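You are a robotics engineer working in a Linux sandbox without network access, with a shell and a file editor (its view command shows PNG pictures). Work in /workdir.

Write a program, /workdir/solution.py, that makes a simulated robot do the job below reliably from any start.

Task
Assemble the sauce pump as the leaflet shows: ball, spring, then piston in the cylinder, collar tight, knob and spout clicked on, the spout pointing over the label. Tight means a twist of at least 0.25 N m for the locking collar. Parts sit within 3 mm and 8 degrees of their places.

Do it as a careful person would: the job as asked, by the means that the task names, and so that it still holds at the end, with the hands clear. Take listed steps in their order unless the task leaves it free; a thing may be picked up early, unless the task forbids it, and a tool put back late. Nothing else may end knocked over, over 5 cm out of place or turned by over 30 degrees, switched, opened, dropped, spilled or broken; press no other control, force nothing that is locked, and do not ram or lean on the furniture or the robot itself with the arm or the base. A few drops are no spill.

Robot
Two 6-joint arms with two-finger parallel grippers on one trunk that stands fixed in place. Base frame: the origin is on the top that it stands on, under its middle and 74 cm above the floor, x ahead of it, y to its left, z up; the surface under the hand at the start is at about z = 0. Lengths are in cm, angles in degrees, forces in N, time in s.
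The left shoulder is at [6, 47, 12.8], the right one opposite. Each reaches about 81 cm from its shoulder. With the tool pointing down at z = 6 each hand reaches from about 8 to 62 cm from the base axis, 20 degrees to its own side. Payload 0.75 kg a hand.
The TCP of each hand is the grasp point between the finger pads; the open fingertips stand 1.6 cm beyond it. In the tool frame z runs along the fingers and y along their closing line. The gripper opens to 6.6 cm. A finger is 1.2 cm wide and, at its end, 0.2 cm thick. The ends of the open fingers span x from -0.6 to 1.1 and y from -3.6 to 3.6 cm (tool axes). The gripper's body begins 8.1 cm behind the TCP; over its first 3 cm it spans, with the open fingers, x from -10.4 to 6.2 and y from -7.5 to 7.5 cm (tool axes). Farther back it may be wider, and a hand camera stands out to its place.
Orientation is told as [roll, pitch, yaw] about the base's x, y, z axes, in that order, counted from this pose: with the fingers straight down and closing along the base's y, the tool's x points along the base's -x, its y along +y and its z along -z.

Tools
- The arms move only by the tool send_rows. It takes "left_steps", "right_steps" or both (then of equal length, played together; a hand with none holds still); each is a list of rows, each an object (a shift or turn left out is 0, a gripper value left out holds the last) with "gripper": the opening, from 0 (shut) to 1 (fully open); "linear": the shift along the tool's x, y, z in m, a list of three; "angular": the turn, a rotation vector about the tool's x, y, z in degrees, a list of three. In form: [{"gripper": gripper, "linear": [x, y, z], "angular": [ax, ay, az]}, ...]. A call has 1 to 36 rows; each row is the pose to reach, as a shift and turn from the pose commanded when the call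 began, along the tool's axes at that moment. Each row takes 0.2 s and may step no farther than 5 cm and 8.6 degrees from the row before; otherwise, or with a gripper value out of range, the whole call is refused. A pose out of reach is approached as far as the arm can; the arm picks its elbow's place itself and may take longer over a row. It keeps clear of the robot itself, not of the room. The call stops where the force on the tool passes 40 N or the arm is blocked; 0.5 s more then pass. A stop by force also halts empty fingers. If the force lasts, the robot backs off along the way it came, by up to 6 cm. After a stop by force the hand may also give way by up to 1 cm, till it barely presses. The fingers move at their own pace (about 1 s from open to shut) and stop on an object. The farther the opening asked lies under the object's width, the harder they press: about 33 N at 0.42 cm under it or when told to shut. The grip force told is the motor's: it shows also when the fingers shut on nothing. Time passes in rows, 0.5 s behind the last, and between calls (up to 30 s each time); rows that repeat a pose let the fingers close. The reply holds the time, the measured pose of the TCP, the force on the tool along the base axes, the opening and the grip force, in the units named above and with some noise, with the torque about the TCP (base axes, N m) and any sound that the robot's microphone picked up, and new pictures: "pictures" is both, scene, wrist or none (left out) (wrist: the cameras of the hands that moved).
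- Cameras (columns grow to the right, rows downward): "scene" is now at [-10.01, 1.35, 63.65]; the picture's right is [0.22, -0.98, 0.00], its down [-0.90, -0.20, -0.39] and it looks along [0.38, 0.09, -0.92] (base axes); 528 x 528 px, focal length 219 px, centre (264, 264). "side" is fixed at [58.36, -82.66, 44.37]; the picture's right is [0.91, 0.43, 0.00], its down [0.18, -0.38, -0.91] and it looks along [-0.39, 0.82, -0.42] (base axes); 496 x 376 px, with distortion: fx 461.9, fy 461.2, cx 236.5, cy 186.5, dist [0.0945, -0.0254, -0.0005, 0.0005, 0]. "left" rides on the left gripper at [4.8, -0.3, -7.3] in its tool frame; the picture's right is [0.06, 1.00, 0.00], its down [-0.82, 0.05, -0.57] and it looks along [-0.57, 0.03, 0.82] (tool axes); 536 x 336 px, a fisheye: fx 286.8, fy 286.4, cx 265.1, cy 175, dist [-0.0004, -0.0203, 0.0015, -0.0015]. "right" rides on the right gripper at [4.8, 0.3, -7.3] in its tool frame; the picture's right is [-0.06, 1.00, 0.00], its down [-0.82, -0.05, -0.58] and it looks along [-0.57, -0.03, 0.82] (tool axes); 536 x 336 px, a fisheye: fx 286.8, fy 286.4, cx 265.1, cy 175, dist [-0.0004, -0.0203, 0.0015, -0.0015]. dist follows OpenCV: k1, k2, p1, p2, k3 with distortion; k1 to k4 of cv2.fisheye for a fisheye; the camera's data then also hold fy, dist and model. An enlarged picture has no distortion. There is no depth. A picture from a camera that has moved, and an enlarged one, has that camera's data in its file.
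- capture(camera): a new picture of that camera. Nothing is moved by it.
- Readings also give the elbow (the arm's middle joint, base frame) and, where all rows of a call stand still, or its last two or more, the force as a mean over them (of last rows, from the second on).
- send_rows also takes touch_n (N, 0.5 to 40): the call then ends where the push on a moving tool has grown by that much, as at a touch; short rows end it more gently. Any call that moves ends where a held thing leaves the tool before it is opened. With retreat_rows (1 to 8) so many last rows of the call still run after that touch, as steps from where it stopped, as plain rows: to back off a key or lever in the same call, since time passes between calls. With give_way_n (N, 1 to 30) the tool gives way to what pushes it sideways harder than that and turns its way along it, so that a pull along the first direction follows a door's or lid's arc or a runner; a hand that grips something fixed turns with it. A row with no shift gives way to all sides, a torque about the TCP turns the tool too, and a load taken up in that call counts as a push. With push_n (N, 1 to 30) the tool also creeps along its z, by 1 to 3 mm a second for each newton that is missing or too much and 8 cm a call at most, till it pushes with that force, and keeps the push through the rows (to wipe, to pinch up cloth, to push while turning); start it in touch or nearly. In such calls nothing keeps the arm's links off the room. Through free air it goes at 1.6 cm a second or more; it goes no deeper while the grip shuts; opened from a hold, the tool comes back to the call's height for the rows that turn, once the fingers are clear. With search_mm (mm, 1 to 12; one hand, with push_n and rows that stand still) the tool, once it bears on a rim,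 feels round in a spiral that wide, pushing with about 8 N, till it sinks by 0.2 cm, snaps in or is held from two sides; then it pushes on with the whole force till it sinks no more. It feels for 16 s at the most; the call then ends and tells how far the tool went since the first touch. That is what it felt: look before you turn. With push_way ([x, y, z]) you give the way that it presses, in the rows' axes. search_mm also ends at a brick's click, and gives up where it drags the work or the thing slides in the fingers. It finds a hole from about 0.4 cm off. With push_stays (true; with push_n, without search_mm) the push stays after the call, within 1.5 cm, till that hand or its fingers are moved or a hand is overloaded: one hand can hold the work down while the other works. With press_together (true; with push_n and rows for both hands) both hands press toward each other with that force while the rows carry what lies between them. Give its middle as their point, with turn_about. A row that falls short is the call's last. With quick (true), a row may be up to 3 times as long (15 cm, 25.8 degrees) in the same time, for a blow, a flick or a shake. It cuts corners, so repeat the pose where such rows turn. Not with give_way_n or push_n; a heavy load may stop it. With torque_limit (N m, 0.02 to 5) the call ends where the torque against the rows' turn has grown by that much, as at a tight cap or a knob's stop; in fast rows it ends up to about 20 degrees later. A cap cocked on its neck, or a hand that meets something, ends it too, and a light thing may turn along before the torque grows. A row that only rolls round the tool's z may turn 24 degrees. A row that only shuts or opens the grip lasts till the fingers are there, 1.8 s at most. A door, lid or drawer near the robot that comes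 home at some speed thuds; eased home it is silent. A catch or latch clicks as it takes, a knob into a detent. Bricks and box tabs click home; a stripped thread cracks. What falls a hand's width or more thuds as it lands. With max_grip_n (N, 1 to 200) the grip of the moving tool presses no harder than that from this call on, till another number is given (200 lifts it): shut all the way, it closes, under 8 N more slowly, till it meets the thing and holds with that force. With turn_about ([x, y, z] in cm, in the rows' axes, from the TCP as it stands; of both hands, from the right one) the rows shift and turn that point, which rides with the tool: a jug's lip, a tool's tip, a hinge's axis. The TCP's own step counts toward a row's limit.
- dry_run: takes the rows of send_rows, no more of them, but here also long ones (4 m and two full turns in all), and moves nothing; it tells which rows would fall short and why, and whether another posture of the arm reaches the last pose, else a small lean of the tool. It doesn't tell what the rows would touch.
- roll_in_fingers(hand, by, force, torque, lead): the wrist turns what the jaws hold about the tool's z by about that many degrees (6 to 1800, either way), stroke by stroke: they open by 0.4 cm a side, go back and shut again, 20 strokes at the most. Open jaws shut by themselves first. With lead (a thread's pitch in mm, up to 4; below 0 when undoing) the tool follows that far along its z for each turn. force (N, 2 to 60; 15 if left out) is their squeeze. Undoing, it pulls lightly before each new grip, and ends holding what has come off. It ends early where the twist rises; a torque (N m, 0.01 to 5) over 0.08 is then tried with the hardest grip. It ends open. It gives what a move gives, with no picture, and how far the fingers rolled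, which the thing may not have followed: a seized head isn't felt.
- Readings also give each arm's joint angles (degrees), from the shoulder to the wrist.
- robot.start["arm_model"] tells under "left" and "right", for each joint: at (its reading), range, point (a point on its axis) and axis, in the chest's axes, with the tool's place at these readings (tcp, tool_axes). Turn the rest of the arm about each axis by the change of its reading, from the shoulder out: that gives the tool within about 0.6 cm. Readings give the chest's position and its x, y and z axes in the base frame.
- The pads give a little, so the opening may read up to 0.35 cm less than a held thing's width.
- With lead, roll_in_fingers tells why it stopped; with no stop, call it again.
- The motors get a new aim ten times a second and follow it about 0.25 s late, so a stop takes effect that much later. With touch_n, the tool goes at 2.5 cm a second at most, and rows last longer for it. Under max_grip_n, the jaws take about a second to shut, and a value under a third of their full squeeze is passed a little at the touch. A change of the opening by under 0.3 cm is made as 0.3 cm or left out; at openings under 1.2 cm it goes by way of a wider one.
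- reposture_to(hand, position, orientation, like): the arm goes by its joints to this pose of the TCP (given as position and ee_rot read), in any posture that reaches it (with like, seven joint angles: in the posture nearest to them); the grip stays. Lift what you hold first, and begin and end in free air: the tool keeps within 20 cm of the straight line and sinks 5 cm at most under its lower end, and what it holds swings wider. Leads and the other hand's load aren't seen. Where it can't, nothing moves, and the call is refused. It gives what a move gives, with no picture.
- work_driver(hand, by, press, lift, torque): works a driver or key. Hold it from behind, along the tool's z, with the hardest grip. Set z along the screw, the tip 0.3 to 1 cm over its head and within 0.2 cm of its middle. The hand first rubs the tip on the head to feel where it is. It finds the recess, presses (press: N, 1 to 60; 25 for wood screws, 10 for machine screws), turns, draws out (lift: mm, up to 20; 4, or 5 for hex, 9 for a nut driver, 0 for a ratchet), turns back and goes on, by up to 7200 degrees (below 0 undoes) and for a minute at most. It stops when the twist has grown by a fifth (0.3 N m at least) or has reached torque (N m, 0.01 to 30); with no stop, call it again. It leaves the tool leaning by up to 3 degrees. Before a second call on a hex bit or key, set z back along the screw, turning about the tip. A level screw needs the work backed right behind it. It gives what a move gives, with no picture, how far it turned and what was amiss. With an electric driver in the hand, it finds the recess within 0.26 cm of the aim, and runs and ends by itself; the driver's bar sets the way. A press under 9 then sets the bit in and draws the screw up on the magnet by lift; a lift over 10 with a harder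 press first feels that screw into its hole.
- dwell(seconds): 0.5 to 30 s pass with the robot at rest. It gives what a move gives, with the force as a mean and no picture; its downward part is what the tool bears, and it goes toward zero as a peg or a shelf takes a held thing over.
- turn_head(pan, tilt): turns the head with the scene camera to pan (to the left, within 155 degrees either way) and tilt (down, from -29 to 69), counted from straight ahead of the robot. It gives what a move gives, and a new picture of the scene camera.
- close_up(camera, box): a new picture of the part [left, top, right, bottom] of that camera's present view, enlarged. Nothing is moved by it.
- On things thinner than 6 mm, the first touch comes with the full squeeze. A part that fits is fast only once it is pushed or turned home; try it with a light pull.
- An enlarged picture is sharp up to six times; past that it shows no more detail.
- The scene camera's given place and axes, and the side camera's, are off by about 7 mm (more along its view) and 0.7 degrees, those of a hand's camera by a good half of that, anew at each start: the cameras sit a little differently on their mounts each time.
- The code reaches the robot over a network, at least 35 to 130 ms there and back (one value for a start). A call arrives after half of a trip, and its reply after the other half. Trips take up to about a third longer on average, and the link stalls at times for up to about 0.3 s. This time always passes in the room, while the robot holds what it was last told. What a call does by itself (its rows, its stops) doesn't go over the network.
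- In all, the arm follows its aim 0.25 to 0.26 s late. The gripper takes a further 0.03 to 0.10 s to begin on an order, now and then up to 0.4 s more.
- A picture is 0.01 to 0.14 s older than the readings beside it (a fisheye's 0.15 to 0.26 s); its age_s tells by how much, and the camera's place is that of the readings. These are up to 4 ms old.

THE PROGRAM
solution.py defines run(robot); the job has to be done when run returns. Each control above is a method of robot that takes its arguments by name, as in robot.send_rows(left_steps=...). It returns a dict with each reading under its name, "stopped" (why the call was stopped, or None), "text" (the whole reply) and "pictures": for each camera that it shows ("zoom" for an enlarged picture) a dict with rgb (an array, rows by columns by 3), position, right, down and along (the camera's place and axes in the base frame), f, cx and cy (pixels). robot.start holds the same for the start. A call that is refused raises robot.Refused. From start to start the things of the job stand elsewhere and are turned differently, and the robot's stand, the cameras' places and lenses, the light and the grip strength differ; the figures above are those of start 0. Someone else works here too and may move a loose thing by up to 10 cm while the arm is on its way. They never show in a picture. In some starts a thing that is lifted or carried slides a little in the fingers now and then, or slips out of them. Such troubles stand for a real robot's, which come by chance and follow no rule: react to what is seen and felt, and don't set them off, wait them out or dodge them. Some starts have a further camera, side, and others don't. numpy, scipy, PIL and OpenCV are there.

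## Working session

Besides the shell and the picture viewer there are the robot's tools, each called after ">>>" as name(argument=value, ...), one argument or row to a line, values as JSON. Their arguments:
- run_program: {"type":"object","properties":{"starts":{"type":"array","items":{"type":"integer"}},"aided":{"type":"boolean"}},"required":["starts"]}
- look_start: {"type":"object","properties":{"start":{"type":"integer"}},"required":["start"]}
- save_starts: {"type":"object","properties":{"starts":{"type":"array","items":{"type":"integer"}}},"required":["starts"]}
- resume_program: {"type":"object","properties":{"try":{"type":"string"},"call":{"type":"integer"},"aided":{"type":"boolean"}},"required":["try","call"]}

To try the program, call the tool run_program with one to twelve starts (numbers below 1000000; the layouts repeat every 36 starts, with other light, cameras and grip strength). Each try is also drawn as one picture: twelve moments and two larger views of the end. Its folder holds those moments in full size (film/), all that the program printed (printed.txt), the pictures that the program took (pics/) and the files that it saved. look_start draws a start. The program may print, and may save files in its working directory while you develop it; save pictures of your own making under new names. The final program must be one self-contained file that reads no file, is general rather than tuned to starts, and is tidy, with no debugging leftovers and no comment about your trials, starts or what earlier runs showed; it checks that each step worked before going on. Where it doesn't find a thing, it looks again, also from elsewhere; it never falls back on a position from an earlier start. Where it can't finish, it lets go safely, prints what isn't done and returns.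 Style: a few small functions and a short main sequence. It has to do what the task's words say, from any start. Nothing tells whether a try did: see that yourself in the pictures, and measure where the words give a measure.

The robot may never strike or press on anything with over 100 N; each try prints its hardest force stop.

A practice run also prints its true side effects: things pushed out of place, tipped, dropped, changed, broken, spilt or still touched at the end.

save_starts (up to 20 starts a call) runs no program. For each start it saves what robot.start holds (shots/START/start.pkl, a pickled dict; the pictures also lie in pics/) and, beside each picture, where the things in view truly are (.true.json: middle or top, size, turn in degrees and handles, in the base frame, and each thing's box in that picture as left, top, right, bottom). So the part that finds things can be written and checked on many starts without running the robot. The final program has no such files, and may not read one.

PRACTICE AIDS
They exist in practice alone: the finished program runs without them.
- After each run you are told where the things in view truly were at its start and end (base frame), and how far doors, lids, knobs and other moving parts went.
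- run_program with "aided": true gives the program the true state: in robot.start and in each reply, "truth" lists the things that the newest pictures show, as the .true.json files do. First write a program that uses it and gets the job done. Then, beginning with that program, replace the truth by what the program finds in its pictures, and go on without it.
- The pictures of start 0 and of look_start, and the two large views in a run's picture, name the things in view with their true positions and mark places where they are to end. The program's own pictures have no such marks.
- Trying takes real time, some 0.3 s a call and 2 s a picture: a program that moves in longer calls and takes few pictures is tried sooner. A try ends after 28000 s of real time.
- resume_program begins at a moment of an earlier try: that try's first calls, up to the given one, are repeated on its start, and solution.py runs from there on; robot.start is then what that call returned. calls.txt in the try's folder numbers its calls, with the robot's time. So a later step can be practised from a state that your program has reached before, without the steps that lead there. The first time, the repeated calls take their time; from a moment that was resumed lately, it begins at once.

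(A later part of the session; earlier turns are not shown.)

```bash
cd /workdir; cat src/20_fit.py src/30_arm.py
```

```text
# ---------------------------------------------------------------- fitting models to pictures


class Body:
    """Solids at a pose.  `spread` is the covariance of a nudge of it; None holds it fixed to its parent."""

    def __init__(self, name, solids, T, spread=None, parent=None, step=0.25):
        self.name, self.solids, self.local, self.parent = name, solids, T, parent
        self.spread, self.step = spread, step
        self.match, self.seen, self.score = 0.0, 0, 0.0

    @property
    def T(self):
        return self.local if self.parent is None else self.parent.T @ self.local

    @T.setter
    def T(self, T):
        self.local = T if self.parent is None else inv(self.parent.T) @ T

    @property
    def p(self):
        return self.T[:3, 3]

    def chain(self):
        return ([] if self.spread is None else [self]) + ([] if self.parent is None else self.parent.chain())

    @property
    def middle(self):
        own = np.vstack([solid.box for solid in self.solids])
        return apply(self.T, (own.min(0) + own.max(0)) / 2)

    def corners(self):
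        return apply(self.T, [c for solid in self.solids for c in itertools.product(*solid.box.T)])

    def hull(self):
        """Some points all over the body, in its own frame."""
        return np.vstack([solid.skin() for solid in self.solids])

    def gap(self, P):
        local = apply(inv(self.T), P)
        return np.min([solid.gap(local) for solid in self.solids], 0)

    def outline(self, eye, others=(), step=None):
        """Points and directions (base frame) of the edges that can be seen from `eye`."""
        T = self.T
        found = [e for solid in self.solids for e in solid.edges(apply(inv(T), eye), step or self.step)]
        P, along = apply(T, np.vstack([e[0] for e in found])), np.vstack([e[1] for e in found]) @ T[:3, :3].T
        keep = in_sight(P, eye, dict.fromkeys([self, *others]))
        return P[keep], along[keep]


def in_sight(P, eye, bodies):
    """The indices of the points that none of the bodies hides from `eye`."""
    keep = np.arange(len(P))
    for body in bodies:
        back = inv(body.T)
        for solid in body.solids:
            keep = keep[~hides(solid, apply(back, P[keep]), apply(back, eye))]
    return keep


def spread(shift, tilt, R=None):
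    """Covariance of a nudge from its standard deviations along and about the axes R."""
    axes = np.kron(np.eye(2), np.eye(3) if R is None else R)
    return axes @ np.diag(np.r_[np.broadcast_to(shift, 3), np.broadcast_to(tilt, 3)] ** 2 + 1e-8) @ axes.T


class View:
    """A picture.  Its camera rides on the body `mount`, at the pose `local`."""

    def __init__(self, picture, mount, local):
        self.picture, self.mount, self.local = picture, mount, local
        self.rgb = picture["rgb"]
        smooth = cv2.GaussianBlur(self.rgb.astype(np.float32), (0, 0), 0.8)
        self.smooth = 2.5 * smooth - 1.5 * smooth.mean(2, keepdims=True)
        self.size = np.array(self.rgb.shape[1::-1])

    @property
    def T(self):
        return self.mount.T @ self.local

    @property
    def eye(self):
        return self.T[:3, 3]

    def project(self, P):
        pic, Q = self.picture, apply(inv(self.T), P)
        xy = Q[..., :2] / np.maximum(Q[..., 2:], 1e-3)
        if pic.get("model") == "fisheye":
            r = np.linalg.norm(xy, axis=-1, keepdims=True) + 1e-9
            t = np.arctan(r)
            xy = xy * t * (1 + sum(k * t ** (2 * i + 2) for i, k in enumerate(pic["dist"]))) / r
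        return xy * [pic["f"], pic.get("fy", pic["f"])] + [pic["cx"] - 0.5, pic["cy"] - 0.5]

    def within(self, uv, margin=3):
        return np.all((uv > margin) & (uv < self.size - 1 - margin), -1)

    def colours(self, uv):
        flat = uv.reshape(len(uv), -1, 2).astype(np.float32)
        return cv2.remap(self.smooth, flat, None, cv2.INTER_LINEAR, borderMode=cv2.BORDER_REPLICATE).reshape(*uv.shape[:-1], 3)

    def trace(self, body, others=(), step=None):
        """The body's visible edge points, their pixels and their normals in the picture."""
        P, along = body.outline(self.eye, others, step)
        uv = self.project(P)
        way = unit(self.project(P + 0.01 * along) - uv)
        keep = self.within(uv)
        return P[keep], uv[keep], (way[:, ::-1] * [1, -1])[keep]

    def edges_near(self, uv, normal, reach, count=4):
        """Offsets along the normals (pixels) and strengths (0 to 1) of the strongest edges near each point."""
        steps = np.arange(-max(reach, 12) - 2, max(reach, 12) + 3.0)
        side = normal[:, ::-1] * [1, -1]
        grid = uv[:, None, None] + steps[:, None, None] * normal[:, None, None] + np.arange(-3, 4, 1.5)[:, None] * side[:, None, None]
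        colour = self.colours(grid).mean(2)
        slope = np.linalg.norm(colour[:, 2:] - colour[:, :-2], axis=2) / (colour[:, 1:-1].mean(2) + 60) * 100
        before, mid, after = slope[:, :-2], slope[:, 1:-1], slope[:, 2:]
        floor = max(4 * np.percentile(slope, 30), 3.5)
        strength = np.where((mid >= before) & (mid > after) & (np.abs(steps[2:-2]) <= reach), mid ** 2 / (mid ** 2 + floor ** 2), 0)
        green = colour @ [-0.5, 1, -0.5]
        strength *= 0.75 + 0.25 * np.minimum(np.abs(green[:, 4:] - green[:, :-4]) / (0.4 * np.ptp(green, axis=1, keepdims=True) + 4), 1)
        place = steps[2:-2] + np.clip(0.5 * (before - after) / np.minimum(before - 2 * mid + after, -1e-6), -1, 1)
        best = np.argsort(-strength, 1)[:, :count]
        return np.take_along_axis(place, best, 1), np.take_along_axis(strength, best, 1)


def free_nodes(views, bodies):
    return list(dict.fromkeys(node for b in [v.mount for v in views] + list(bodies) for node in b.chain()[::-1]))


def nudge_all(free, d):
    for k, node in reversed(list(enumerate(free))):
        node.T = nudged(node.T, d[6 * k:6 * k + 6])


def motion(view, body, others, free, step=None):
    """The body's edge pixels and normals, the pixels per cm, and how these pixels move with a nudge of the
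    free bodies and with a slight distortion of the model."""
    P, uv, normal = view.trace(body, others, step)
    slope = np.column_stack([np.sum((view.project(P + 0.01 * e) - uv) * normal, 1) for e in np.eye(3)]) / 0.01
    J = np.zeros((len(P), 6 * len(free)))
    for sign, chain in ((1, body.chain()), (-1, view.mount.chain())):
        for node in chain:
            k = 6 * free.index(node)
            J[:, k:k + 6] += sign * np.c_[slope, np.radians(np.cross(P - node.p, slope))]
    corners = body.corners()
    out = 2 * (P - corners.mean(0)) / np.ptp(corners, axis=0)
    return uv, normal, np.linalg.norm(slope, axis=1, keepdims=True), J, (slope[:, :, None] * out[:, None]).reshape(-1, 9)


def linearise(views, bodies, others, free, reach):
    """For all edge points: how they move with the free bodies and with distortions, and where edges lie near them (cm)."""
    found = []
    for k, (view, (owner, body)) in enumerate(itertools.product(views, enumerate(bodies))):
        uv, normal, scale, J, warp = motion(view, body, [*bodies, *others], free)
        if len(uv) > 3:
            place, strength = view.edges_near(uv, normal, int(np.clip(reach * np.median(scale), 3, 40)), 5)
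            warp = np.kron(np.eye(len(views) * len(bodies))[k], warp * np.hypot(0.022, 0.6 / scale))
            found.append((J / scale, warp / scale, place / scale, strength, np.hypot(0.45 / scale[:, 0], 0.015), np.full(len(uv), owner)))
    return [np.concatenate(column) for column in zip(*found)]


def fit(views, bodies, others=(), reach=0.6):
    """Moves the bodies, and the mounts of the cameras, till the models' edges lie on those in the pictures.

    Sets each body's `match` (the share of its visible edges that was found) and `seen` (their number), and
    returns the covariance of the free bodies' nudges.
    """
    free = free_nodes(views, bodies)
    prior = block_diag(*[np.linalg.inv(node.spread) for node in free])
    moved, rng = np.zeros(len(prior)), np.random.default_rng(0)
    cover = np.linalg.inv(prior)
    for body in bodies:
        body.match, body.seen = 0.0, 0
    for width, starts, haze in ((reach, 48, 0.3), (0.3, 96, 0.13), (0.25, 96, 0.13), (0.12, 1, 0.15)):
        terms = linearise(views, bodies, others, free, width)
        if not terms:
            break
        J, warp, place, strength, noise, owner = terms
        if starts == 1:
            J, moved = np.hstack([J, warp]), np.r_[moved, np.zeros(warp.shape[1])]
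            prior = block_diag(prior, np.eye(warp.shape[1]))
        wide = np.linalg.inv(prior + J.T @ J / len(J) * len(prior) / (0.5 * width) ** 2)
        d = rng.standard_normal((starts, len(prior))) @ np.linalg.cholesky(wide).T
        d[0] = 0
        for blur in width * haze * np.array([1, 0.7, 0.45, 0.25, 0.1, 0, 0]):
            sigma = np.hypot(noise, blur)
            miss = place - (d @ J.T)[:, :, None]
            like = strength * np.exp(-0.5 * (miss / (1.5 * sigma[:, None])) ** 2)
            weight = like / (like.sum(2, keepdims=True) + 0.15) / (8 * sigma[:, None] ** 2)
            H = (J.T * weight.sum(2)[:, None]) @ J + prior
            d += np.linalg.solve(H, ((weight * miss).sum(2) @ J - (d + moved) @ prior)[..., None])[..., 0]
        best = np.argmax(like.max(2).sum(1) / 4 - 0.5 * np.sum((d + moved) @ prior * (d + moved), 1))
        nudge_all(free, d[best])
        moved, cover = moved + d[best], np.linalg.inv(H[best])
        for k, body in enumerate(bodies):
            body.seen = int(np.sum(owner == k))
            body.match = float(like[best].max(1)[owner == k].sum() / max(body.seen, 1))
    return cover


def edge_maps(view, shrink):
    """How strong an edge lies at each pixel of the shrunk picture, for eight directions of its normal."""
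    small = cv2.resize(view.smooth, None, fx=1 / shrink, fy=1 / shrink, interpolation=cv2.INTER_AREA)
    level = (small.mean(2, keepdims=True) + 60) / 25
    gx, gy = cv2.Sobel(small, -1, 1, 0) / level, cv2.Sobel(small, -1, 0, 1) / level
    xx, xy, yy = (cv2.GaussianBlur(np.sum(a * b, 2), (0, 0), 0.7) for a, b in ((gx, gx), (gx, gy), (gy, gy)))
    floor = max(16 * np.percentile(xx + yy, 30), 25)
    maps = []
    for a in np.arange(8) * np.pi / 4:
        across = np.maximum((xx - yy) * np.cos(a) + 2 * xy * np.sin(a) - 0.4 * (xx + yy), 0)
        maps.append((across / (across + floor)).astype(np.float32))
    return maps


def shift_scores(maps, shrink, uv, normal, radius):
    """Mean edge strength under the points, for every shift of them by up to `radius` shrunk pixels."""
    bins = np.rint(np.arctan2(normal[:, 1], normal[:, 0]) * 8 / np.pi).astype(int) % 8
    cells = np.rint((uv + 0.5) / shrink - 0.5).astype(int)
    total, (rows, columns) = np.zeros((2 * radius + 1,) * 2, np.float32), maps[0].shape
    for b, (u, v) in zip(bins.tolist(), cells.tolist()):
        left, top, right, bottom = max(u - radius, 0), max(v - radius, 0), min(u + radius + 1, columns), min(v + radius + 1, rows)
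        if left < right and top < bottom:
            total[top - v + radius:bottom - v + radius, left - u + radius:right - u + radius] += maps[b][top:bottom, left:right]
    return total / max(len(uv), 1)


def slide(view, bodies, others=()):
    """Brings the bodies roughly onto their edges, by the likeliest nudge that shifts and rolls them in the picture."""
    free = free_nodes([view], bodies)
    uv, normal, scale, J, _ = (np.vstack(c) for c in zip(*[motion(view, b, [*bodies, *others], free) for b in bodies]))
    if len(uv) < 12:
        return
    arms, cover = uv - uv.mean(0), block_diag(*[node.spread for node in free])
    plain = np.c_[normal, np.radians(arms[:, 0] * normal[:, 1] - arms[:, 1] * normal[:, 0])]
    A = np.linalg.solve(plain.T @ plain + 0.1 * np.eye(3), plain.T @ J)
    doubt = A @ cover @ A.T + 0.01 * np.eye(3)
    shrink = max(1, int(round(0.1 * np.median(scale) + 0.02 * arms.std(0).max())))
    maps, cells = edge_maps(view, shrink), int(3 * np.sqrt(doubt.diagonal()[:2].max()) / shrink) + 1
    v, u = (np.indices((2 * cells + 1,) * 2) - cells) * shrink
    count, best = int(min(np.sqrt(doubt[2, 2]), 8)), (-1, None)
    for roll in 2.5 * np.arange(-count, count + 1):
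        R, moves = turn(z=roll)[:2, :2], np.stack([u, v, roll + 0 * u], -1).reshape(-1, 3)
        scores = shift_scores(maps, shrink, arms @ R.T + uv.mean(0), normal @ R.T, cells).ravel()
        scores -= 0.006 * np.sum(moves @ np.linalg.inv(doubt) * moves, 1)
        best = max(best, (scores.max(), moves[scores.argmax()]), key=lambda pair: pair[0])
    nudge_all(free, cover @ A.T @ np.linalg.solve(doubt, best[1]))

# ---------------------------------------------------------------- the arms


class Trouble(Exception):
    """A step did not go as planned."""


def camera_pose(picture):
    u, _, vt = np.linalg.svd(np.column_stack([picture["right"], picture["down"], picture["along"]]))
    return frame(picture["position"], u @ vt)


def enlarged(robot, camera, wide, P):
    """A new picture of the camera with the field `wide`, enlarged as far as the points P allow."""
    uv = np.clip(wide.project(P), 0, wide.size)
    half = max(np.ptp(uv, axis=0).max() / 2 + 5, 45)
    if 2 * half > 0.9 * wide.size.min():
        return robot.capture(camera=camera)["pictures"][camera]
    middle = np.clip((uv.min(0) + uv.max(0)) / 2, half, wide.size - half)
    return robot.close_up(camera=camera, box=[int(v) for v in (*middle - half, *middle + half)])["pictures"]["zoom"]


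def balls(xs, ys, zs, radius):
    return np.array([(*p, radius) for p in itertools.product(xs, ys, zs)])


BULK = np.vstack([balls((-1.5, 1.5), np.linspace(-6, 6, 7), [-9.6], 1.7), balls([4.8], [0], (-7.6, -9.5), 1.6),
                  balls((-8.2, -5.2), (-1.2, 1.2), (-10.4, -13.5), 2.4), balls([0], [0], (-12, -16, -20), 4)])


def carried(T, P):
    """The points P as carried by each of the poses T."""
    return P[:, :3] @ T[:, :3, :3].transpose(0, 2, 1) + T[:, None, :3, 3]


def hand_balls(opening):
    """Balls (x, y, z, radius) that fill out the hand, in the tool's frame."""
    one = np.vstack([balls(np.linspace(a + r, b - r, n), [opening / 2 + r], [z], r) for z, a, b, r, n in (
        (1.5, -0.3, 0.7, 0.1, 3), (0.8, -0.6, 1.1, 0.25, 3), (0, -0.9, 1.4, 0.45, 3), (-1.2, -1.4, 2, 0.75, 3),
        (-2.8, -2, 2.6, 1.15, 3), (-4.6, -2.6, 2.6, 1.3, 3), (-6.6, -2.8, 2.8, 1.6, 2))])
    return np.vstack([one, one * [1, -1, 1, 1], BULK])


class Arm:
    """One arm.  Joints: waist, upper arm from the vertical, elbow, and the wrist's roll, pitch and roll.

    The true hand lies off the read one.  `error` holds what the pictures have taught about that: the joints'
    offsets, their sag under gravity, a shift of the shoulder, and offsets that only hold near the present posture.
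    """
    SLACK = np.array([0.3, 0.65, 0.75, 0.25, 0.45, 0.3])
    LOCAL = np.array([0.15, 0.25, 0.3, 0.6, 0.6, 0.5])

    def __init__(self, robot, name):
        self.robot, self.name, self.side = robot, name, 1 if name == "left" else -1
        model = robot.start["arm_model"][name]
        corners = np.array([model["point"][i] for i in (1, 3, 5)] + [model["tcp"]])
        self.shoulder, self.links = corners[0] + robot.start["chest position"], np.linalg.norm(np.diff(corners, axis=0), axis=1)
        self.limits = np.array([sorted((-75 * self.side, 70 * self.side)), (-70, 79), (14, 158), (-125, 125), (18, 123), (-171, 171)])
        self.error, self.cover = np.zeros(19), np.diag(np.r_[1, 1, 1, 2.5, 2.5, 2.5, 0.7, 0.7, 0.7, 0.7, 1.3, 1.3, 0.6, self.LOCAL] ** 2)
        self.hand, self.load, self.lag, self.q = Body("hand", [], np.eye(4), step=0.15), None, np.zeros(6), None
        self.held_width, self.opening, self.ready = 0.0, 0.0, False
        self.note(robot.start)
        self.lens = robot.start["pictures"][name]
        self.mount, self.lens_shift = inv(self.read) @ camera_pose(self.lens), np.zeros(3)

    # Kinematics, for one pose or for many.

    def chain(self, q):
        """The poses of the elbow, the wrist and the tool."""
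        q = np.moveaxis(q, -1, 0)
        elbow = frame(self.shoulder) @ about(2, q[0]) @ about(1, q[1]) @ frame(self.links[0] * UP)
        wrist = elbow @ about(1, q[2]) @ frame(self.links[1] * UP)
        return elbow, wrist, wrist @ about(2, q[3]) @ about(1, q[4]) @ about(2, q[5]) @ frame(self.links[2] * UP)

    def joints(self, T):
        a, b, c = self.links
        x, y, z = np.moveaxis(T[..., :3, 3] - c * T[..., :3, 2] - self.shoulder, -1, 0)
        d = np.sqrt(x * x + y * y + z * z)
        waist, lift, bend = np.degrees([np.arctan2(y, x), np.arccos(z / d) - np.arccos(np.clip((d * d + a * a - b * b) / (2 * a * d), -1, 1)),
                                        np.arccos(np.clip((d * d - a * a - b * b) / (2 * a * b), -1, 1))])
        R = about(1, -lift - bend) @ about(2, -waist) @ T
        wrist = np.degrees([np.arctan2(R[..., 1, 2], R[..., 0, 2]), np.arccos(np.clip(R[..., 2, 2], -1, 1)), np.arctan2(R[..., 2, 1], -R[..., 2, 0])])
        return np.stack([waist, lift, bend, *wrist], -1)

    @staticmethod
    def weights(q):
        """How hard gravity pulls at each joint, in units of its own."""
        lift, fore, roll, pitch = np.radians([q[..., 1], q[..., 1] + q[..., 2], q[..., 3], q[..., 4]])
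        return np.stack([0 * lift, np.sin(lift) + 0.6 * np.sin(fore), np.sin(fore), -np.sin(fore) * np.sin(roll) * np.sin(pitch),
                         np.sin(fore) * np.cos(roll) * np.cos(pitch) + np.cos(fore) * np.sin(pitch), 0 * lift], -1)

    def offsets(self, q, error):
        return error[:6] + error[13:] + self.weights(q) * np.r_[0, error[6:10], 0]

    def true(self, q, error=None):
        """Where the hand truly is at these readings."""
        error = self.error if error is None else error
        return frame(error[10:13]) @ self.chain(q + self.offsets(q, error))[2]

    def aim(self, T):
        """The readings at which the hand truly is at T."""
        q = self.joints(frame(-self.error[10:13]) @ T)
        return q - self.offsets(q - self.offsets(q, self.error), self.error)

    def strain(self, T):
        """How near T takes the joints to their limits; infinite where it is out of reach."""
        q = self.aim(T)
        room = np.minimum(q - self.limits[:, 0], self.limits[:, 1] - q)
        return np.where(room.min(-1) > 0, np.sum(3 * np.exp(-np.abs(room) / [2, 5, 10, 25, 6, 25]), -1), np.inf)

    def room(self, T, things, opening=None, loaded=False, floor=0.0):
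        """The least gap between the arm, with the hand at each of the poses T, and the table or the things."""
        filling = hand_balls(self.width if opening is None else opening)
        if loaded and self.load:
            P = apply(self.load.local, self.load.hull())
            filling = np.vstack([filling, np.c_[P, np.zeros(len(P))]])
        elbow, wrist = (link[:, None, :3, 3] for link in self.chain(self.joints(T))[:2])
        P = np.concatenate([carried(T, filling), elbow + np.linspace(0, 0.85, 6)[:, None] * (wrist - elbow)], 1).reshape(-1, 3)
        gap = np.min([P[:, 2] - floor] + [body.gap(P) for body in things if body is not self.load], 0)
        return (gap.reshape(len(T), -1) - np.r_[filling[:, 3], np.full(6, 4)]).min(1)

    def bulk(self):
        """The arm as something that stands in the way."""
        joints = apply(inv(self.hand.T), [self.shoulder] + [T[:3, 3] for T in self.chain(self.q)[:2]])
        return Body("arm", [*fingers(self.width), PALM, Tube(joints, 4.5)], np.eye(4), parent=self.hand)

    # Learning from pictures.

    def slopes(self):
        T = self.true(self.q)
        return np.column_stack([offset(T, self.true(self.q, self.error + 0.01 * e)) / 0.01 for e in np.eye(len(self.error))])

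    def doubt(self):
        J = self.slopes()
        return J @ self.cover @ J.T + spread(0.003, 0.003)

    def learn(self, cover):
        """Takes over the hand's fitted pose, which is known to within `cover`."""
        before = self.doubt()
        gain = self.cover @ self.slopes().T @ np.linalg.inv(before)
        self.cover = self.cover - gain @ (before - cover) @ gain.T
        for _ in range(3):
            self.error = self.error + gain @ offset(self.true(self.q), self.hand.T)
        self.hand.T = self.true(self.q)

    def wide(self):
        """The camera's whole field, to foresee what a picture would show."""
        return View(self.lens, self.hand, frame(self.lens_shift) @ self.mount)

    def view(self, P):
        """A new picture of the hand's camera that takes in the points P."""
        picture = enlarged(self.robot, self.name, self.wide(), P)
        camera, R = camera_pose(picture), self.read[:3, :3]
        self.place(frame(camera[:3, 3] - R @ self.mount[:3, 3], R))
        return View(picture, self.hand, frame(self.lens_shift) @ inv(self.read) @ camera)

    # Moving.

    def place(self, read):
        q = self.joints(read)
        if self.q is not None:
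            moved = np.abs(q - self.q)
            keep = np.r_[np.ones(13), np.exp(-(moved + 0.4 * moved[:5].max()) / 40)]
            self.error = keep * self.error
            self.cover = self.cover * np.outer(keep, keep) + np.diag(np.r_[np.zeros(13), self.LOCAL ** 2] * (1 - keep ** 2))
        self.read, self.q = read, q
        self.hand.T = self.true(q)

    def note(self, reply):
        R = Rotation.from_euler("xyz", reply[self.name + "_ee_rot"], degrees=True).as_matrix() @ TOOL_DOWN
        self.reply, self.width, self.borne = reply, reply[self.name + "_width"], reply[self.name + "_ft_force"][2]
        self.hand.solids = fingers(self.width)
        self.place(frame(reply[self.name + "_position"], R))
        return reply

    def rows(self, rows, **options):
        try:
            return self.note(self.robot.send_rows(**{self.name + "_steps": rows}, **options))
        except self.robot.Refused as refusal:
            raise Trouble(f"the {self.name} arm refused to move: {refusal}") from None

    def send(self, path):
        """Sends the joints along `path`.  Friction holds each of them till its command leads it by half its slack."""
        lag, steps = self.lag, [np.eye(4)]
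        for before, q in zip([self.q, *path], path):
            half = (self.SLACK + np.abs(self.weights(q)) * [0, 1.3, 0, 0, 0, 0]) / 2
            lag = np.where(np.abs(q - before) > 0.08, np.sign(q - before) * half, lag)
            steps += list(between(steps[-1], inv(self.read) @ self.chain(q + lag - self.lag)[2], 4.8, 8.4))
        reply = self.rows([{"linear": (T[:3, 3] / 100).tolist(), "angular": turn_of(T[:3, :3]).tolist()} for T in steps[1:]])
        self.lag = np.clip(lag + 0.55 * (path[-1] - self.q), -half, half)
        return reply

    def follow(self, path):
        while len(path):
            stopped = self.send(path[:14])["stopped"]
            if stopped:
                raise Trouble(f"the {self.name} arm was stopped: {stopped}")
            path = path[14:]

    def line(self, T):
        """The joints' path for a straight move of the hand."""
        path = self.aim(between(self.hand.T, T, 1.5, 4))
        if np.any(path < self.limits[:, 0] - 3) or np.any(path > self.limits[:, 1] + 3):
            raise Trouble(f"the {self.name} arm does not reach that far")
        return path

    def move(self, T, within=0.4, tries=3, tip=(0, 0, 0)):
        """Moves straight to T, and corrects till the point `tip` of the hand is that near its place."""
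        for _ in range(tries):
            miss = apply(T, tip) - apply(self.hand.T, tip)
            if np.linalg.norm(miss * [1, 1, 0.5]) < within and np.linalg.norm(offset(self.hand.T, T)[3:]) < max(1.5, 3 * within):
                return
            self.follow(self.line(T))

    def swing(self, *corners):
        """The joints' path through the corners, in steps that one row may take."""
        path = []
        for a, b in zip(corners, corners[1:]):
            count = int(np.abs(b - a) @ [1.9, 1.9, 1.5, 0.9, 0.9, 0.7] / 6.5) + 1
            path += [a + (b - a) * (k + 1) / count for k in range(count) if np.any(a != b)]

    def travel(self, T, things, within):
        """Goes to T by the joints, lifting the arm on the way as far as the things call for."""
        goal, lift = self.aim(T), np.array([0, -9.0, 0, 0, 0, 0])
        for up, down in sorted(itertools.product(range(6), repeat=2), key=lambda pair: sum(pair) + 0.5 * max(pair)):
            path = self.swing(self.q, self.q + up * lift, goal + down * lift, goal)
            poses = self.true(np.vstack([self.q, path]))
            room, places = self.room(poses, things, loaded=True), poses[:, :3, 3]
            need = np.minimum(*[room[end] + 0.3 * np.linalg.norm(places - places[end], axis=1) for end in (0, -1)])
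            if np.all(room > np.minimum(need, 3) - 0.3) and path[:, 1].min() > self.limits[1, 0]:
                self.follow(path)
                return self.move(T, within)
        raise Trouble(f"the {self.name} arm finds no free way")

    def grip(self, opening, force=200):
        self.rows([{"gripper": float(np.clip(opening / 6.6, 0, 1))}], max_grip_n=force)
        return self.width

    def press(self, force, count=8, **options):
        """Pushes straight down, with some newtons more than `force`."""
        return self.rows([{"linear": [0, 0, 0]}] * count, push_n=force, push_way=(-self.hand.T[2, :3]).tolist(), **options)

    def roll(self, by, step, **options):
        """Rolls the hand about its own axis."""
        return self.rows([{"angular": [0, 0, a]} for a in np.linspace(0, by, int(abs(by) / step) + 2)[1:]], **options)
```

```bash
cd /workdir; cat src/35_find.py src/40_look.py src/45_survey.py
```

```text
# ---------------------------------------------------------------- finding things anywhere on the table

TABLE = np.array([[-5.0, -62.0], [68.0, 62.0]])
ON_TABLE = spread([0.25, 0.25, 0.04], [0.2, 0.2, 1.5])
LARGE = ("leaflet", "rack", "jar", "lid", "stand")
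ROUND = ("knob", "collar", "cylinder", "spring", "piston", "ball")
SMALL = (*ROUND, "spout")
SURE, LIKELY = 0.33, 0.15

# thing: its colour, and the tilts at which it may rest
LOOKS = {
    "leaflet": ("white", (0,)), "rack": ("blue", (0,)), "jar": ("dark", (0,)), "lid": ("pale", (0,)), "stand": ("pale", (0,)),
    "knob": ("red", (0, 180, 53)), "collar": ("dark", (0, 180, 90)), "cylinder": ("pale", (0, 88)), "piston": ("pale", (0, 95)),
    "spring": ("pale", (0, 90)), "ball": ("pale", (0,)), "spout": ("pale", (-97, 97)),
}


def thing(name, T=np.eye(4), doubt=ON_TABLE):
    return Body(name, MODELS[name], T, doubt, step=0.25 if name in LARGE else 0.15)


def resting(hull, R):
    """The pose in which a thing, turned by R, rests on the table with its middle over the origin."""
    P = hull @ R.T
    return frame(-(P.min(0) + P.max(0) * [1, 1, 0]) / [2, 2, 1], R)


def table_grid(step):
    return np.array([(x, y, 0) for x in np.arange(*TABLE[:, 0], step) for y in np.arange(*TABLE[:, 1], step)])


def sample(image, uv):
    cells = np.rint(uv).astype(int)
    return image[np.clip(cells[..., 1], 0, image.shape[0] - 1), np.clip(cells[..., 0], 0, image.shape[1] - 1)]


class Finder:
    """Seeks things in one view, by their colour against the green mat and by their edges."""

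    def __init__(self, view, known):
        self.view, self.known, self.maps = view, [], {}
        log = np.log(cv2.GaussianBlur(view.rgb.astype(np.float32), (0, 0), 1.2) + 8)
        uv = view.project(table_grid(2))
        mat = sample(log, uv[view.within(uv)])
        log -= np.median(mat[np.argsort(mat @ [0.5, -1, 0.5])[:len(mat) // 2 + 1]], 0)
        light, warm = log.mean(2), log[..., 0] - log[..., 2]
        red, blue = np.clip((warm - 0.45) / 0.2, 0, 1), np.clip((-warm - 0.3) / 0.2, 0, 1)
        grey = np.clip((log @ np.float32([0.5, -1, 0.5]) - 0.04) / 0.05, 0, 1) * (1 - red) * (1 - blue)
        pale, dark = grey * np.clip(light / 0.2 + 2, 0, 1), grey * np.clip(-light / 0.15, 0, 1)
        green = cv2.erode((grey + red + blue < 0.1).astype(np.uint8), np.ones((11, 11), np.uint8))
        outlines = [c for c in cv2.findContours(green, cv2.RETR_EXTERNAL, cv2.CHAIN_APPROX_SIMPLE)[0] if cv2.contourArea(c) > 0.01 * green.size]
        on_mat = cv2.fillConvexPoly(0 * green, cv2.convexHull(np.vstack(outlines)), 1) if outlines else green
        self.paints = {"white": pale, "red": red * on_mat, "blue": blue * on_mat, "dark": dark * on_mat, "pale": pale * on_mat}
        for body in known:
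            self.explain(body)

    def explain(self, body):
        """Takes a known body's colour out of the search."""
        self.known.append(body)
        mask = np.zeros(self.view.size[::-1], np.uint8)
        for solid in body.solids:
            for P in np.array_split(solid.skin(), 12 if isinstance(solid, Tube) else 1):
                uv = self.view.project(apply(body.T, P))
                cv2.fillConvexPoly(mask, cv2.convexHull(np.clip(uv, -5000, 5000).astype(np.int32)), 1)
        mask = cv2.dilate(mask, np.ones(2 * [21 if body.name == "leaflet" else 7], np.uint8)) > 0
        for paint in ("dark",) if body.name in ("jar", "foot", "arm", "hand") else ("blue",) if body.name == "rack" else ("pale", "dark", "red"):
            self.paints[paint][mask] *= 0.3
        if body.name == "rack":
            self.explain(Body("screws", MODELS["screws"], body.T))

    def pixels(self, p):
        """Pixels per cm of a shift along x and y at the point p."""
        return (self.view.project(p + np.eye(3)[:2]) - self.view.project(p)).T

    def guesses(self, body, turns, cell, height):
        """The body's likeliest poses with one of the turns, best first."""
        view, paint = self.view, self.paints[LOOKS[body.name][0]]
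        hull, inner = body.hull(), np.vstack([solid.inside() for solid in body.solids])
        sites = table_grid(14 * cell)
        sites = sites[view.within(view.project(sites), -20)]
        if not len(sites):
            return []
        shrink = max(1, round(cell * np.linalg.norm(self.pixels(sites.mean(0)), axis=0).max()))
        if shrink not in self.maps:
            self.maps[shrink] = edge_maps(view, shrink)
        paint = cv2.resize(paint, self.maps[shrink][0].shape[::-1], interpolation=cv2.INTER_AREA)
        near = cv2.dilate(paint, np.ones((17, 17), np.uint8))
        poses = np.array([raised(resting(hull, R), height) for R in turns])
        colour = np.array([sample(near, view.project(sites[:, None] + apply(T, inner)) / shrink).mean(1) for T in poses])
        found = []
        for k in np.argsort(-colour.ravel())[:min(np.sum(colour > 0.6 * colour.max()), 400 + 2 * len(turns))]:
            body.T = frame(sites[k % len(sites)]) @ poses[k // len(sites)]
            _, uv, normal = view.trace(body, step=max(2 * cell, 0.3))
            if len(uv) > 6:
                scores = shift_scores(self.maps[shrink], shrink, uv, normal, 10)
                scores *= shift_scores([paint] * 8, shrink, view.project(apply(body.T, inner)), inner[:, :2], 10)
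                shift = np.linalg.solve(self.pixels(body.middle), shrink * (np.array(np.unravel_index(scores.argmax(), scores.shape))[::-1] - 10))
                found.append((scores.max(), frame([*shift, 0]) @ body.T))
        best = []
        for _, T in sorted(found, key=lambda pair: -pair[0]):
            if len(best) < 8 + len(turns) // 100 and all(np.abs(apply(T, hull) - apply(other, hull)).max() > 3 * cell for other in best):
                best.append(T)
        return best

    def rate(self, name, T, doubt, reach=0.6):
        """The thing, fitted from the pose T on, with a `score` for how well it then suits the picture."""
        body = thing(name, T, doubt)
        others = [other for other in self.known if other.gap(body.middle[None])[0] < 25]
        if all(other.gap(apply(T, body.hull())).min() > -1.5 for other in others):
            fit([self.view], [body], others, reach)
            inner = apply(body.T, np.vstack([solid.inside() for solid in body.solids]))
            uv = self.view.project(inner[in_sight(inner, self.view.eye, others)])
            colour = sample(self.paints[LOOKS[name][0]], uv[self.view.within(uv)])
            body.score = body.match * colour.sum() / max(len(colour), 0.7 * len(inner))
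        return body

    def find(self, name, tilt, height=0):
        """The thing, as it best suits the picture when it rests at that tilt; a tilt of None stands for any pose."""
        body = thing(name)
        cell = max(np.linalg.norm(np.ptp(body.corners(), axis=0)) / 40, 0.17)
        yaws = range(-150, -29, 6) if name == "leaflet" else (0,) if name in ROUND and tilt in (0, 180) else range(0, 360, 6)
        if tilt is None:
            turns, cell, doubt = Rotation.random(600 if name in ROUND else 3000, random_state=0).as_matrix(), 1.5 * cell, spread(0.5, 10)
        else:
            turns, doubt = [turn(z=yaw) @ turn(y=tilt) for yaw in yaws], spread([3 * cell, 3 * cell, 0.04], [0.3, 0.3, 3])
        rated = [self.rate(name, T, doubt, max(2 * cell, 0.6)) for T in self.guesses(body, turns, cell, height)]
        return max([body, *rated], key=lambda candidate: candidate.score)

# ---------------------------------------------------------------- looking with the hands

SIGHT = unit([-0.34, 0, 0.94])
FOUND = 0.35


def drum(radius, height):
    return Lathe([(0, 0), (radius, 0), (radius, height), (0, height)])


class Bench:
    """The robot, and what it knows of the things before it."""

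    def __init__(self, robot):
        self.robot, self.arms, self.things = robot, [Arm(robot, name) for name in ("left", "right")], {}
        self.head, self.scene = None, None
        self.fixtures = [Body("post", [drum(6, 3), Tube([(0, 0, 0), (-12, 0, 45)], 3.5)], np.eye(4))]
        plate = Block([turn(z=a) @ [10.8, y, z] for a in range(0, 360, 90) for y in (-4.5, 4.5) for z in (0, 1.2)])
        self.fixtures += [Body("foot", [plate, drum(7.5, 15), box((-20, 0), (-6, 6), (0, 10))], frame(arm.shoulder * [1, 1, 0])) for arm in self.arms]
        self.failures, self.rng = 0, np.random.default_rng(0)

    def __getitem__(self, name):
        if name not in self.things:
            raise Trouble(f"the {name} is not to be found")
        return self.things[name]

    def whim(self, count):
        """Costs by chance, so that a step that has failed is tried in another way."""
        return self.rng.uniform(0, 3 * self.failures, count)

    def partner(self, arm):
        return self.arms[arm is self.arms[0]]

    def around(self, *but):
        """All that stands in the way."""
        loads = [arm.load for arm in self.arms]
        return [body for body in (*self.things.values(), *self.fixtures) if body not in but and body not in loads]

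    def pump(self):
        """The stand, and the parts that have been put into it."""
        return [body for body in self.things.values() if lineage(body)[-1].name == "stand"]

    def near(self, arm, bodies):
        """What may hide the bodies from the arm's camera."""
        P = np.vstack([body.corners() for body in bodies])
        return [arm.hand] + [body for body in (*self.things.values(), self.partner(arm).hand) if body.gap(P).min() < 10]

    def park(self, arm):
        rest = np.array([25.0 * arm.side, -10, 95, 0, 95, arm.q[5]])
        if np.abs(arm.q - rest).max() > 5:
            arm.travel(arm.true(np.r_[rest[:5], np.clip(rest[5], -90, 90)]), self.around() + [self.partner(arm).bulk()], 3)

    def rest(self):
        for arm in self.arms:
            self.park(arm)

    def travel(self, arm, T, within=0.8):
        other = self.partner(arm)
        if other.side * other.q[0] < 15 and not other.load:
            self.park(other)
        arm.travel(T, self.around() + [other.bulk()] + [other.load] * bool(other.load), within)


def lineage(body):
    return [] if body is None else [body] + lineage(body.parent)


def look(bench, arm, *groups, margin=1.0, with_head=False):
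    """Fits the hand and the groups of bodies to a new picture.  Nothing changes unless each group's first body is found."""
    bodies = [body for group in groups for body in group]
    others, wide = bench.near(arm, bodies), arm.wide()
    P = np.vstack([wide.trace(group[0], others)[0] for group in groups])
    if not len(P):
        return None
    views = [arm.view(np.vstack([P + margin * way for way in AXES]))]
    if with_head:
        picture = enlarged(bench.robot, "scene", bench.scene, np.vstack([body.corners() for body in bodies]))
        views.append(View(picture, Body("head", [], bench.head.T, spread([0.2, 0.2, 0.6], 0.1, bench.head.T[:3, :3])), np.eye(4)))
        others.append(arm.bulk())
    arm.hand.spread = arm.doubt()
    before = [(node, node.local) for node in free_nodes(views, bodies)]
    for view, group in itertools.product(views, groups):
        slide(view, group, bodies + others)
    cover = fit(views, bodies, others)
    if all(group[0].match > FOUND and group[0].seen > 12 for group in groups):
        arm.learn(cover[:6, :6])
        return views[0]
    for node, local in before:
        node.local = local
    return None


def look_at_fingers(arm):
    """Finds how the camera sits on the hand."""
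    pictures, fits = (arm.lens, arm.robot.capture(camera=arm.name)["pictures"][arm.name]), []
    hand = Body("hand", finger_edges(arm.width), np.eye(4), step=0.15)
    for picture, depth in itertools.product(pictures, np.arange(-1.2, 1.3, 0.4)):
        lens = Body("lens", [], frame(depth * SIGHT), spread(0.4, 0.02))
        slide(View(picture, lens, arm.mount), [hand])
        fit([View(picture, lens, arm.mount) for picture in pictures], [hand])
        fits.append((hand.match, lens.p))
    arm.lens_shift = max(fits, key=lambda pair: pair[0])[1]


def postures(azimuths, tilts, leans=(0,)):
    """Turns of a hand that points down: about the vertical, about its closing line, and sideways."""
    a, t, s = np.array(list(itertools.product(azimuths, tilts, leans)), float).T
    return about(2, a) @ frame(R=TOOL_DOWN) @ about(1, t) @ about(0, s)


def slanted(*slants, azimuths=range(0, 360, 30)):
    """Directions at these angles from the vertical."""
    return np.array([turn(z=a) @ turn(y=s) @ UP for s in slants for a in (azimuths if s else (0,))])


def cheapest(cost, extra, bound=np.inf):
    """The index with the least `cost + extra(indices)` under `bound`, and that sum; `extra` is only asked where it matters."""
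    order, best = np.argsort(cost), (None, bound)
    for k in range(0, len(order), 40):
        some = order[k:k + 40]
        if not cost[some[0]] < best[1]:
            break
        total = cost[some] + extra(some)
        best = min(best, (some[total.argmin()], total.min()), key=lambda pair: pair[1])
    return best


def viewpoint(bench, arm, target, sides, distance):
    """The cost of seeing the point `target` with the hand's camera from one of the sides, and the hand's pose for it."""
    sides = np.array([side for side in sides if len(in_sight(target[None] + 9 * side, target + distance * side, bench.around()))]).reshape(-1, 3)
    turns = postures(range(0, 360, 15), range(-70, 41, 10), (-30, -15, 0, 15, 30))
    askew = 1 + turns[:, :3, :3] @ SIGHT @ sides.T
    i, j = np.nonzero(askew < 0.05)
    T = turns[i] @ frame(-arm.mount[:3, 3])
    T[:, :3, 3] += target + distance * sides[j]
    cost = arm.strain(T) + 60 * askew[i, j] + np.abs(arm.aim(T) - arm.q) @ [2, 2, 2, 1, 1, 1] / 100
    k, cost = cheapest(cost, lambda some: np.where(arm.room(T[some], bench.around(), loaded=True) > 3, 0, np.inf))
    return cost, None if k is None else T[k]


def approach(bench, arms, target, sides, distance=25):
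    """Takes the camera of one of the arms to where it sees the point `target`.  Returns that arm, or None."""
    (_, T), arm = min([(viewpoint(bench, arm, target, sides, distance), arm) for arm in arms], key=lambda pair: pair[0][0])
    if T is not None:
        bench.travel(arm, T)
        return arm
    return None


def lookout(bench, arm, T, hosts, ring):
    """A pose near T from which the camera, looking past the held part, best tells where the points `ring` of the hosts are."""
    shifts = np.array(list(itertools.product(*2 * [(-12, -8, -4.5, -2, 0, 2, 4.5, 8, 12)], (0, 3, 7))), float)
    poses = np.array([frame(shift) @ T for shift in shifts])
    fine = np.isfinite(arm.strain(poses)) & (arm.room(poses, bench.around(), loaded=True) > 1.2)
    cost = np.where(fine, 0.006 * np.linalg.norm(shifts, axis=1), np.inf)
    here, others, wide = arm.hand.T, bench.near(arm, hosts) + [arm.load], arm.wide()
    arm.hand.spread = spread(0.4, 1.0)
    free = free_nodes([wide], hosts)

    def doubt(k):
        arm.hand.T = poses[k]
        information = np.linalg.inv(arm.hand.spread)
        for host in hosts:
            uv, _, scale, J, _ = motion(wide, host, others, free, 0.5)
            J = (J[:, :6] / scale)[wide.within(uv, 12)]
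            information = information + J.T @ J / 0.25 ** 2
        moves = np.array([np.r_[way, np.radians(np.cross(p - arm.hand.p, way))] for p in ring for way in np.diag([1, 1, 0.4])])
        return np.sqrt(np.sum(moves @ np.linalg.inv(information) * moves) / len(ring))

    k = cheapest(cost, lambda some: np.array([doubt(k) if fine[k] else 0 for k in some]))[0]
    arm.hand.T = here
    return T if k is None else poses[k]


def get_bearings(bench, arm):
    """Teaches the arm where it truly is, by looks at the large things."""
    marks = [bench[name] for name in ("lid", "jar", "stand", "rack") if name in bench.things]
    count = 0
    for mark in sorted(marks, key=lambda mark: np.linalg.norm(mark.p - arm.shoulder)):
        if count < 3 and approach(bench, [arm], mark.middle, slanted(0, 20, 40 if count == 0 else 0)):
            count += bool(look(bench, arm, [mark], margin=3))
    if not count:
        raise Trouble(f"the {arm.name} hand's camera recognises nothing")


def find_label(bench):
    """Turns the stand's frame so that its label lies toward -y."""
    stand, matches = bench["stand"], {}
    for yaw in (0, 180):
        label = Body("label", MODELS["label"], frame(R=turn(z=yaw)), spread(0.05, 0.5), stand, 0.15)
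        sides = slanted(40, 55, azimuths=yaw_of(label.T) - 90 + np.arange(-45, 46, 15))
        arm = approach(bench, bench.arms, label.middle, sides, 26)
        view = arm and look(bench, arm, [stand], margin=2)
        if view:
            fit([view], [label], bench.near(arm, [label]), 0.3)
            matches[yaw] = label.match if label.seen > 60 else 0.42
            if label.match > 0.6 and label.seen > 60:
                break
    if all(abs(match - 0.42) < 0.05 for match in matches.values()):
        raise Trouble("the label is not to be seen")
    if matches.get(180, 0.42) > matches.get(0, 0.42):
        stand.T = stand.T @ about(2, 180)

# ---------------------------------------------------------------- surveying the table


def overview(bench):
    """The head camera's view of the table, put together from enlarged parts, and the robot's own parts in it."""
    bench.rest()
    if bench.head is None:
        picture = bench.robot.turn_head(pan=0, tilt=60)["pictures"]["scene"]
        bench.head = Body("head", [], camera_pose(picture))
        bench.scene = View(picture, bench.head, np.eye(4))
    tiles = [[bench.robot.close_up(camera="scene", box=[int(bench.scene.size[0] // 4 * k) for k in (c, r, c + 1, r + 1)])["pictures"]["zoom"]
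              for c in range(4)] for r in (1, 2)]
    picture = dict(tiles[0][0], rgb=np.vstack([np.hstack([tile["rgb"] for tile in row]) for row in tiles]))
    return Finder(View(picture, bench.head, np.eye(4)), bench.fixtures + [arm.bulk() for arm in bench.arms])


def locate(bench, finder, name, thorough):
    """The thing as the finder sees it: where it was last, else anywhere."""
    known = bench.things.get(name)
    last = known.T if known else bench["rack"].T @ frame(DIMPLE) if name == "ball" and "rack" in bench.things else None
    best = thing(name) if last is None else finder.rate(name, last, spread([0.4, 0.4, 0.04], [0.3, 0.3, 2]))
    if best.score > 0.8 * SURE:
        return best
    for tilt in (*LOOKS[name][1], None) if thorough and name in SMALL else LOOKS[name][1]:
        if best.score < SURE + 0.15 * (name == "spout"):
            found = finder.find(name, tilt, known.p[2] if known and known.parent else 0)
            best = found if found.score > best.score * (1.2 if tilt is None else 1) else best
    return best


def settle(bench, found):
    """Takes over where a thing was found.  A part of the pump takes the whole pump along."""
    known = bench.things.setdefault(found.name, found)
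    if known in bench.pump():
        shift = offset(known.T, found.T)
        yaw = wrap(yaw_of(found.T) - yaw_of(known.T), 360 if known.name == "lid" else 180)
        if np.hypot(*shift[:2]) > 1 or abs(yaw) > 4:
            bench["stand"].T = nudged(bench["stand"].T, [*shift[:2], 0, 0, 0, yaw])
    else:
        known.T, known.spread, known.score = found.T, ON_TABLE if found.spread[3, 3] < 1 else found.spread, found.score


def survey(bench):
    """Finds the pump and all loose things with the head camera.  What is not seen is taken to be where it was."""
    first, finder = bench.head is None, overview(bench)
    built = [body.name for body in bench.pump()]
    top = next((name for name in ("lid", "jar") if name in built), "stand")
    wanted = {top, *LOOKS.keys() - built} - {arm.load.name for arm in bench.arms if arm.load}
    for names, least in ((LARGE, SURE), (LARGE, LIKELY), (ROUND, SURE), (SMALL[::-1], LIKELY)):
        if first and names is ROUND and bench.things:
            finder = level_head(bench, finder)
        for name in filter(wanted.__contains__, names):
            found = locate(bench, finder, name, least == LIKELY)
            if found.score > least:
                wanted.remove(name)
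                settle(bench, found)
                for body in bench.pump() if name == top else [bench[name]]:
                    finder.explain(body)


def level_head(bench, finder):
    """Corrects the head camera's pose, so that the things found so far stand flat on the table."""
    things, bench.head.spread = list(bench.things.values()), spread(0.9, 0.7)
    for body in things:
        body.spread = spread([1, 1, 0.04], [0.2, 0.2, 2])
    fit([finder.view], things)
    for body in things:
        body.spread = ON_TABLE
    bench.head.spread = None
    return Finder(finder.view, finder.known)


def seek(bench, name):
    """Looks for a thing with the hands' cameras: behind what hides the table from the head, then all over it."""
    behind = [body.p * [1, 1, 0] + 10 * unit((body.p - bench.head.p) * [1, 1, 0]) for body in bench.around() if body.name in ("stand", "jar")]
    for site in behind + [np.array([x, y, 0.0]) for y in (-40, -15, 15, 40) for x in (18, 45)]:
        arm = approach(bench, [arm for arm in bench.arms if not arm.load], site, slanted(0, 15, 30), 30)
        if arm:
            view = arm.view(site + 20 * AXES)
            found = locate(bench, Finder(view, [*bench.around(), arm.hand]), name, False)
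            if found.score > SURE:
                return settle(bench, found)
    raise Trouble(f"the {name} is not to be found")


def examine(bench, name):
    """The thing.  If it is missing it is sought, and if it does not lie flat it is looked at closely."""
    if name not in bench.things:
        survey(bench)
    if name not in bench.things:
        seek(bench, name)
    part = bench[name]
    if part.parent is None and part.spread[3, 3] > 1:
        arm = approach(bench, bench.arms, part.middle, slanted(0, 15), 24)
        found = arm and locate(bench, Finder(arm.view(part.middle + 9 * AXES), [*bench.around(part), arm.hand]), name, True)
        if found and found.score > LIKELY:
            settle(bench, found)
        for slant in (35, 0) if arm else ():
            part.spread = spread([0.5, 0.5, 1], 8)
            if approach(bench, [arm], part.middle, slanted(slant), 18):
                look(bench, arm, [part], margin=2.5)
        part.spread = spread(0.3, 3)
    return part
```

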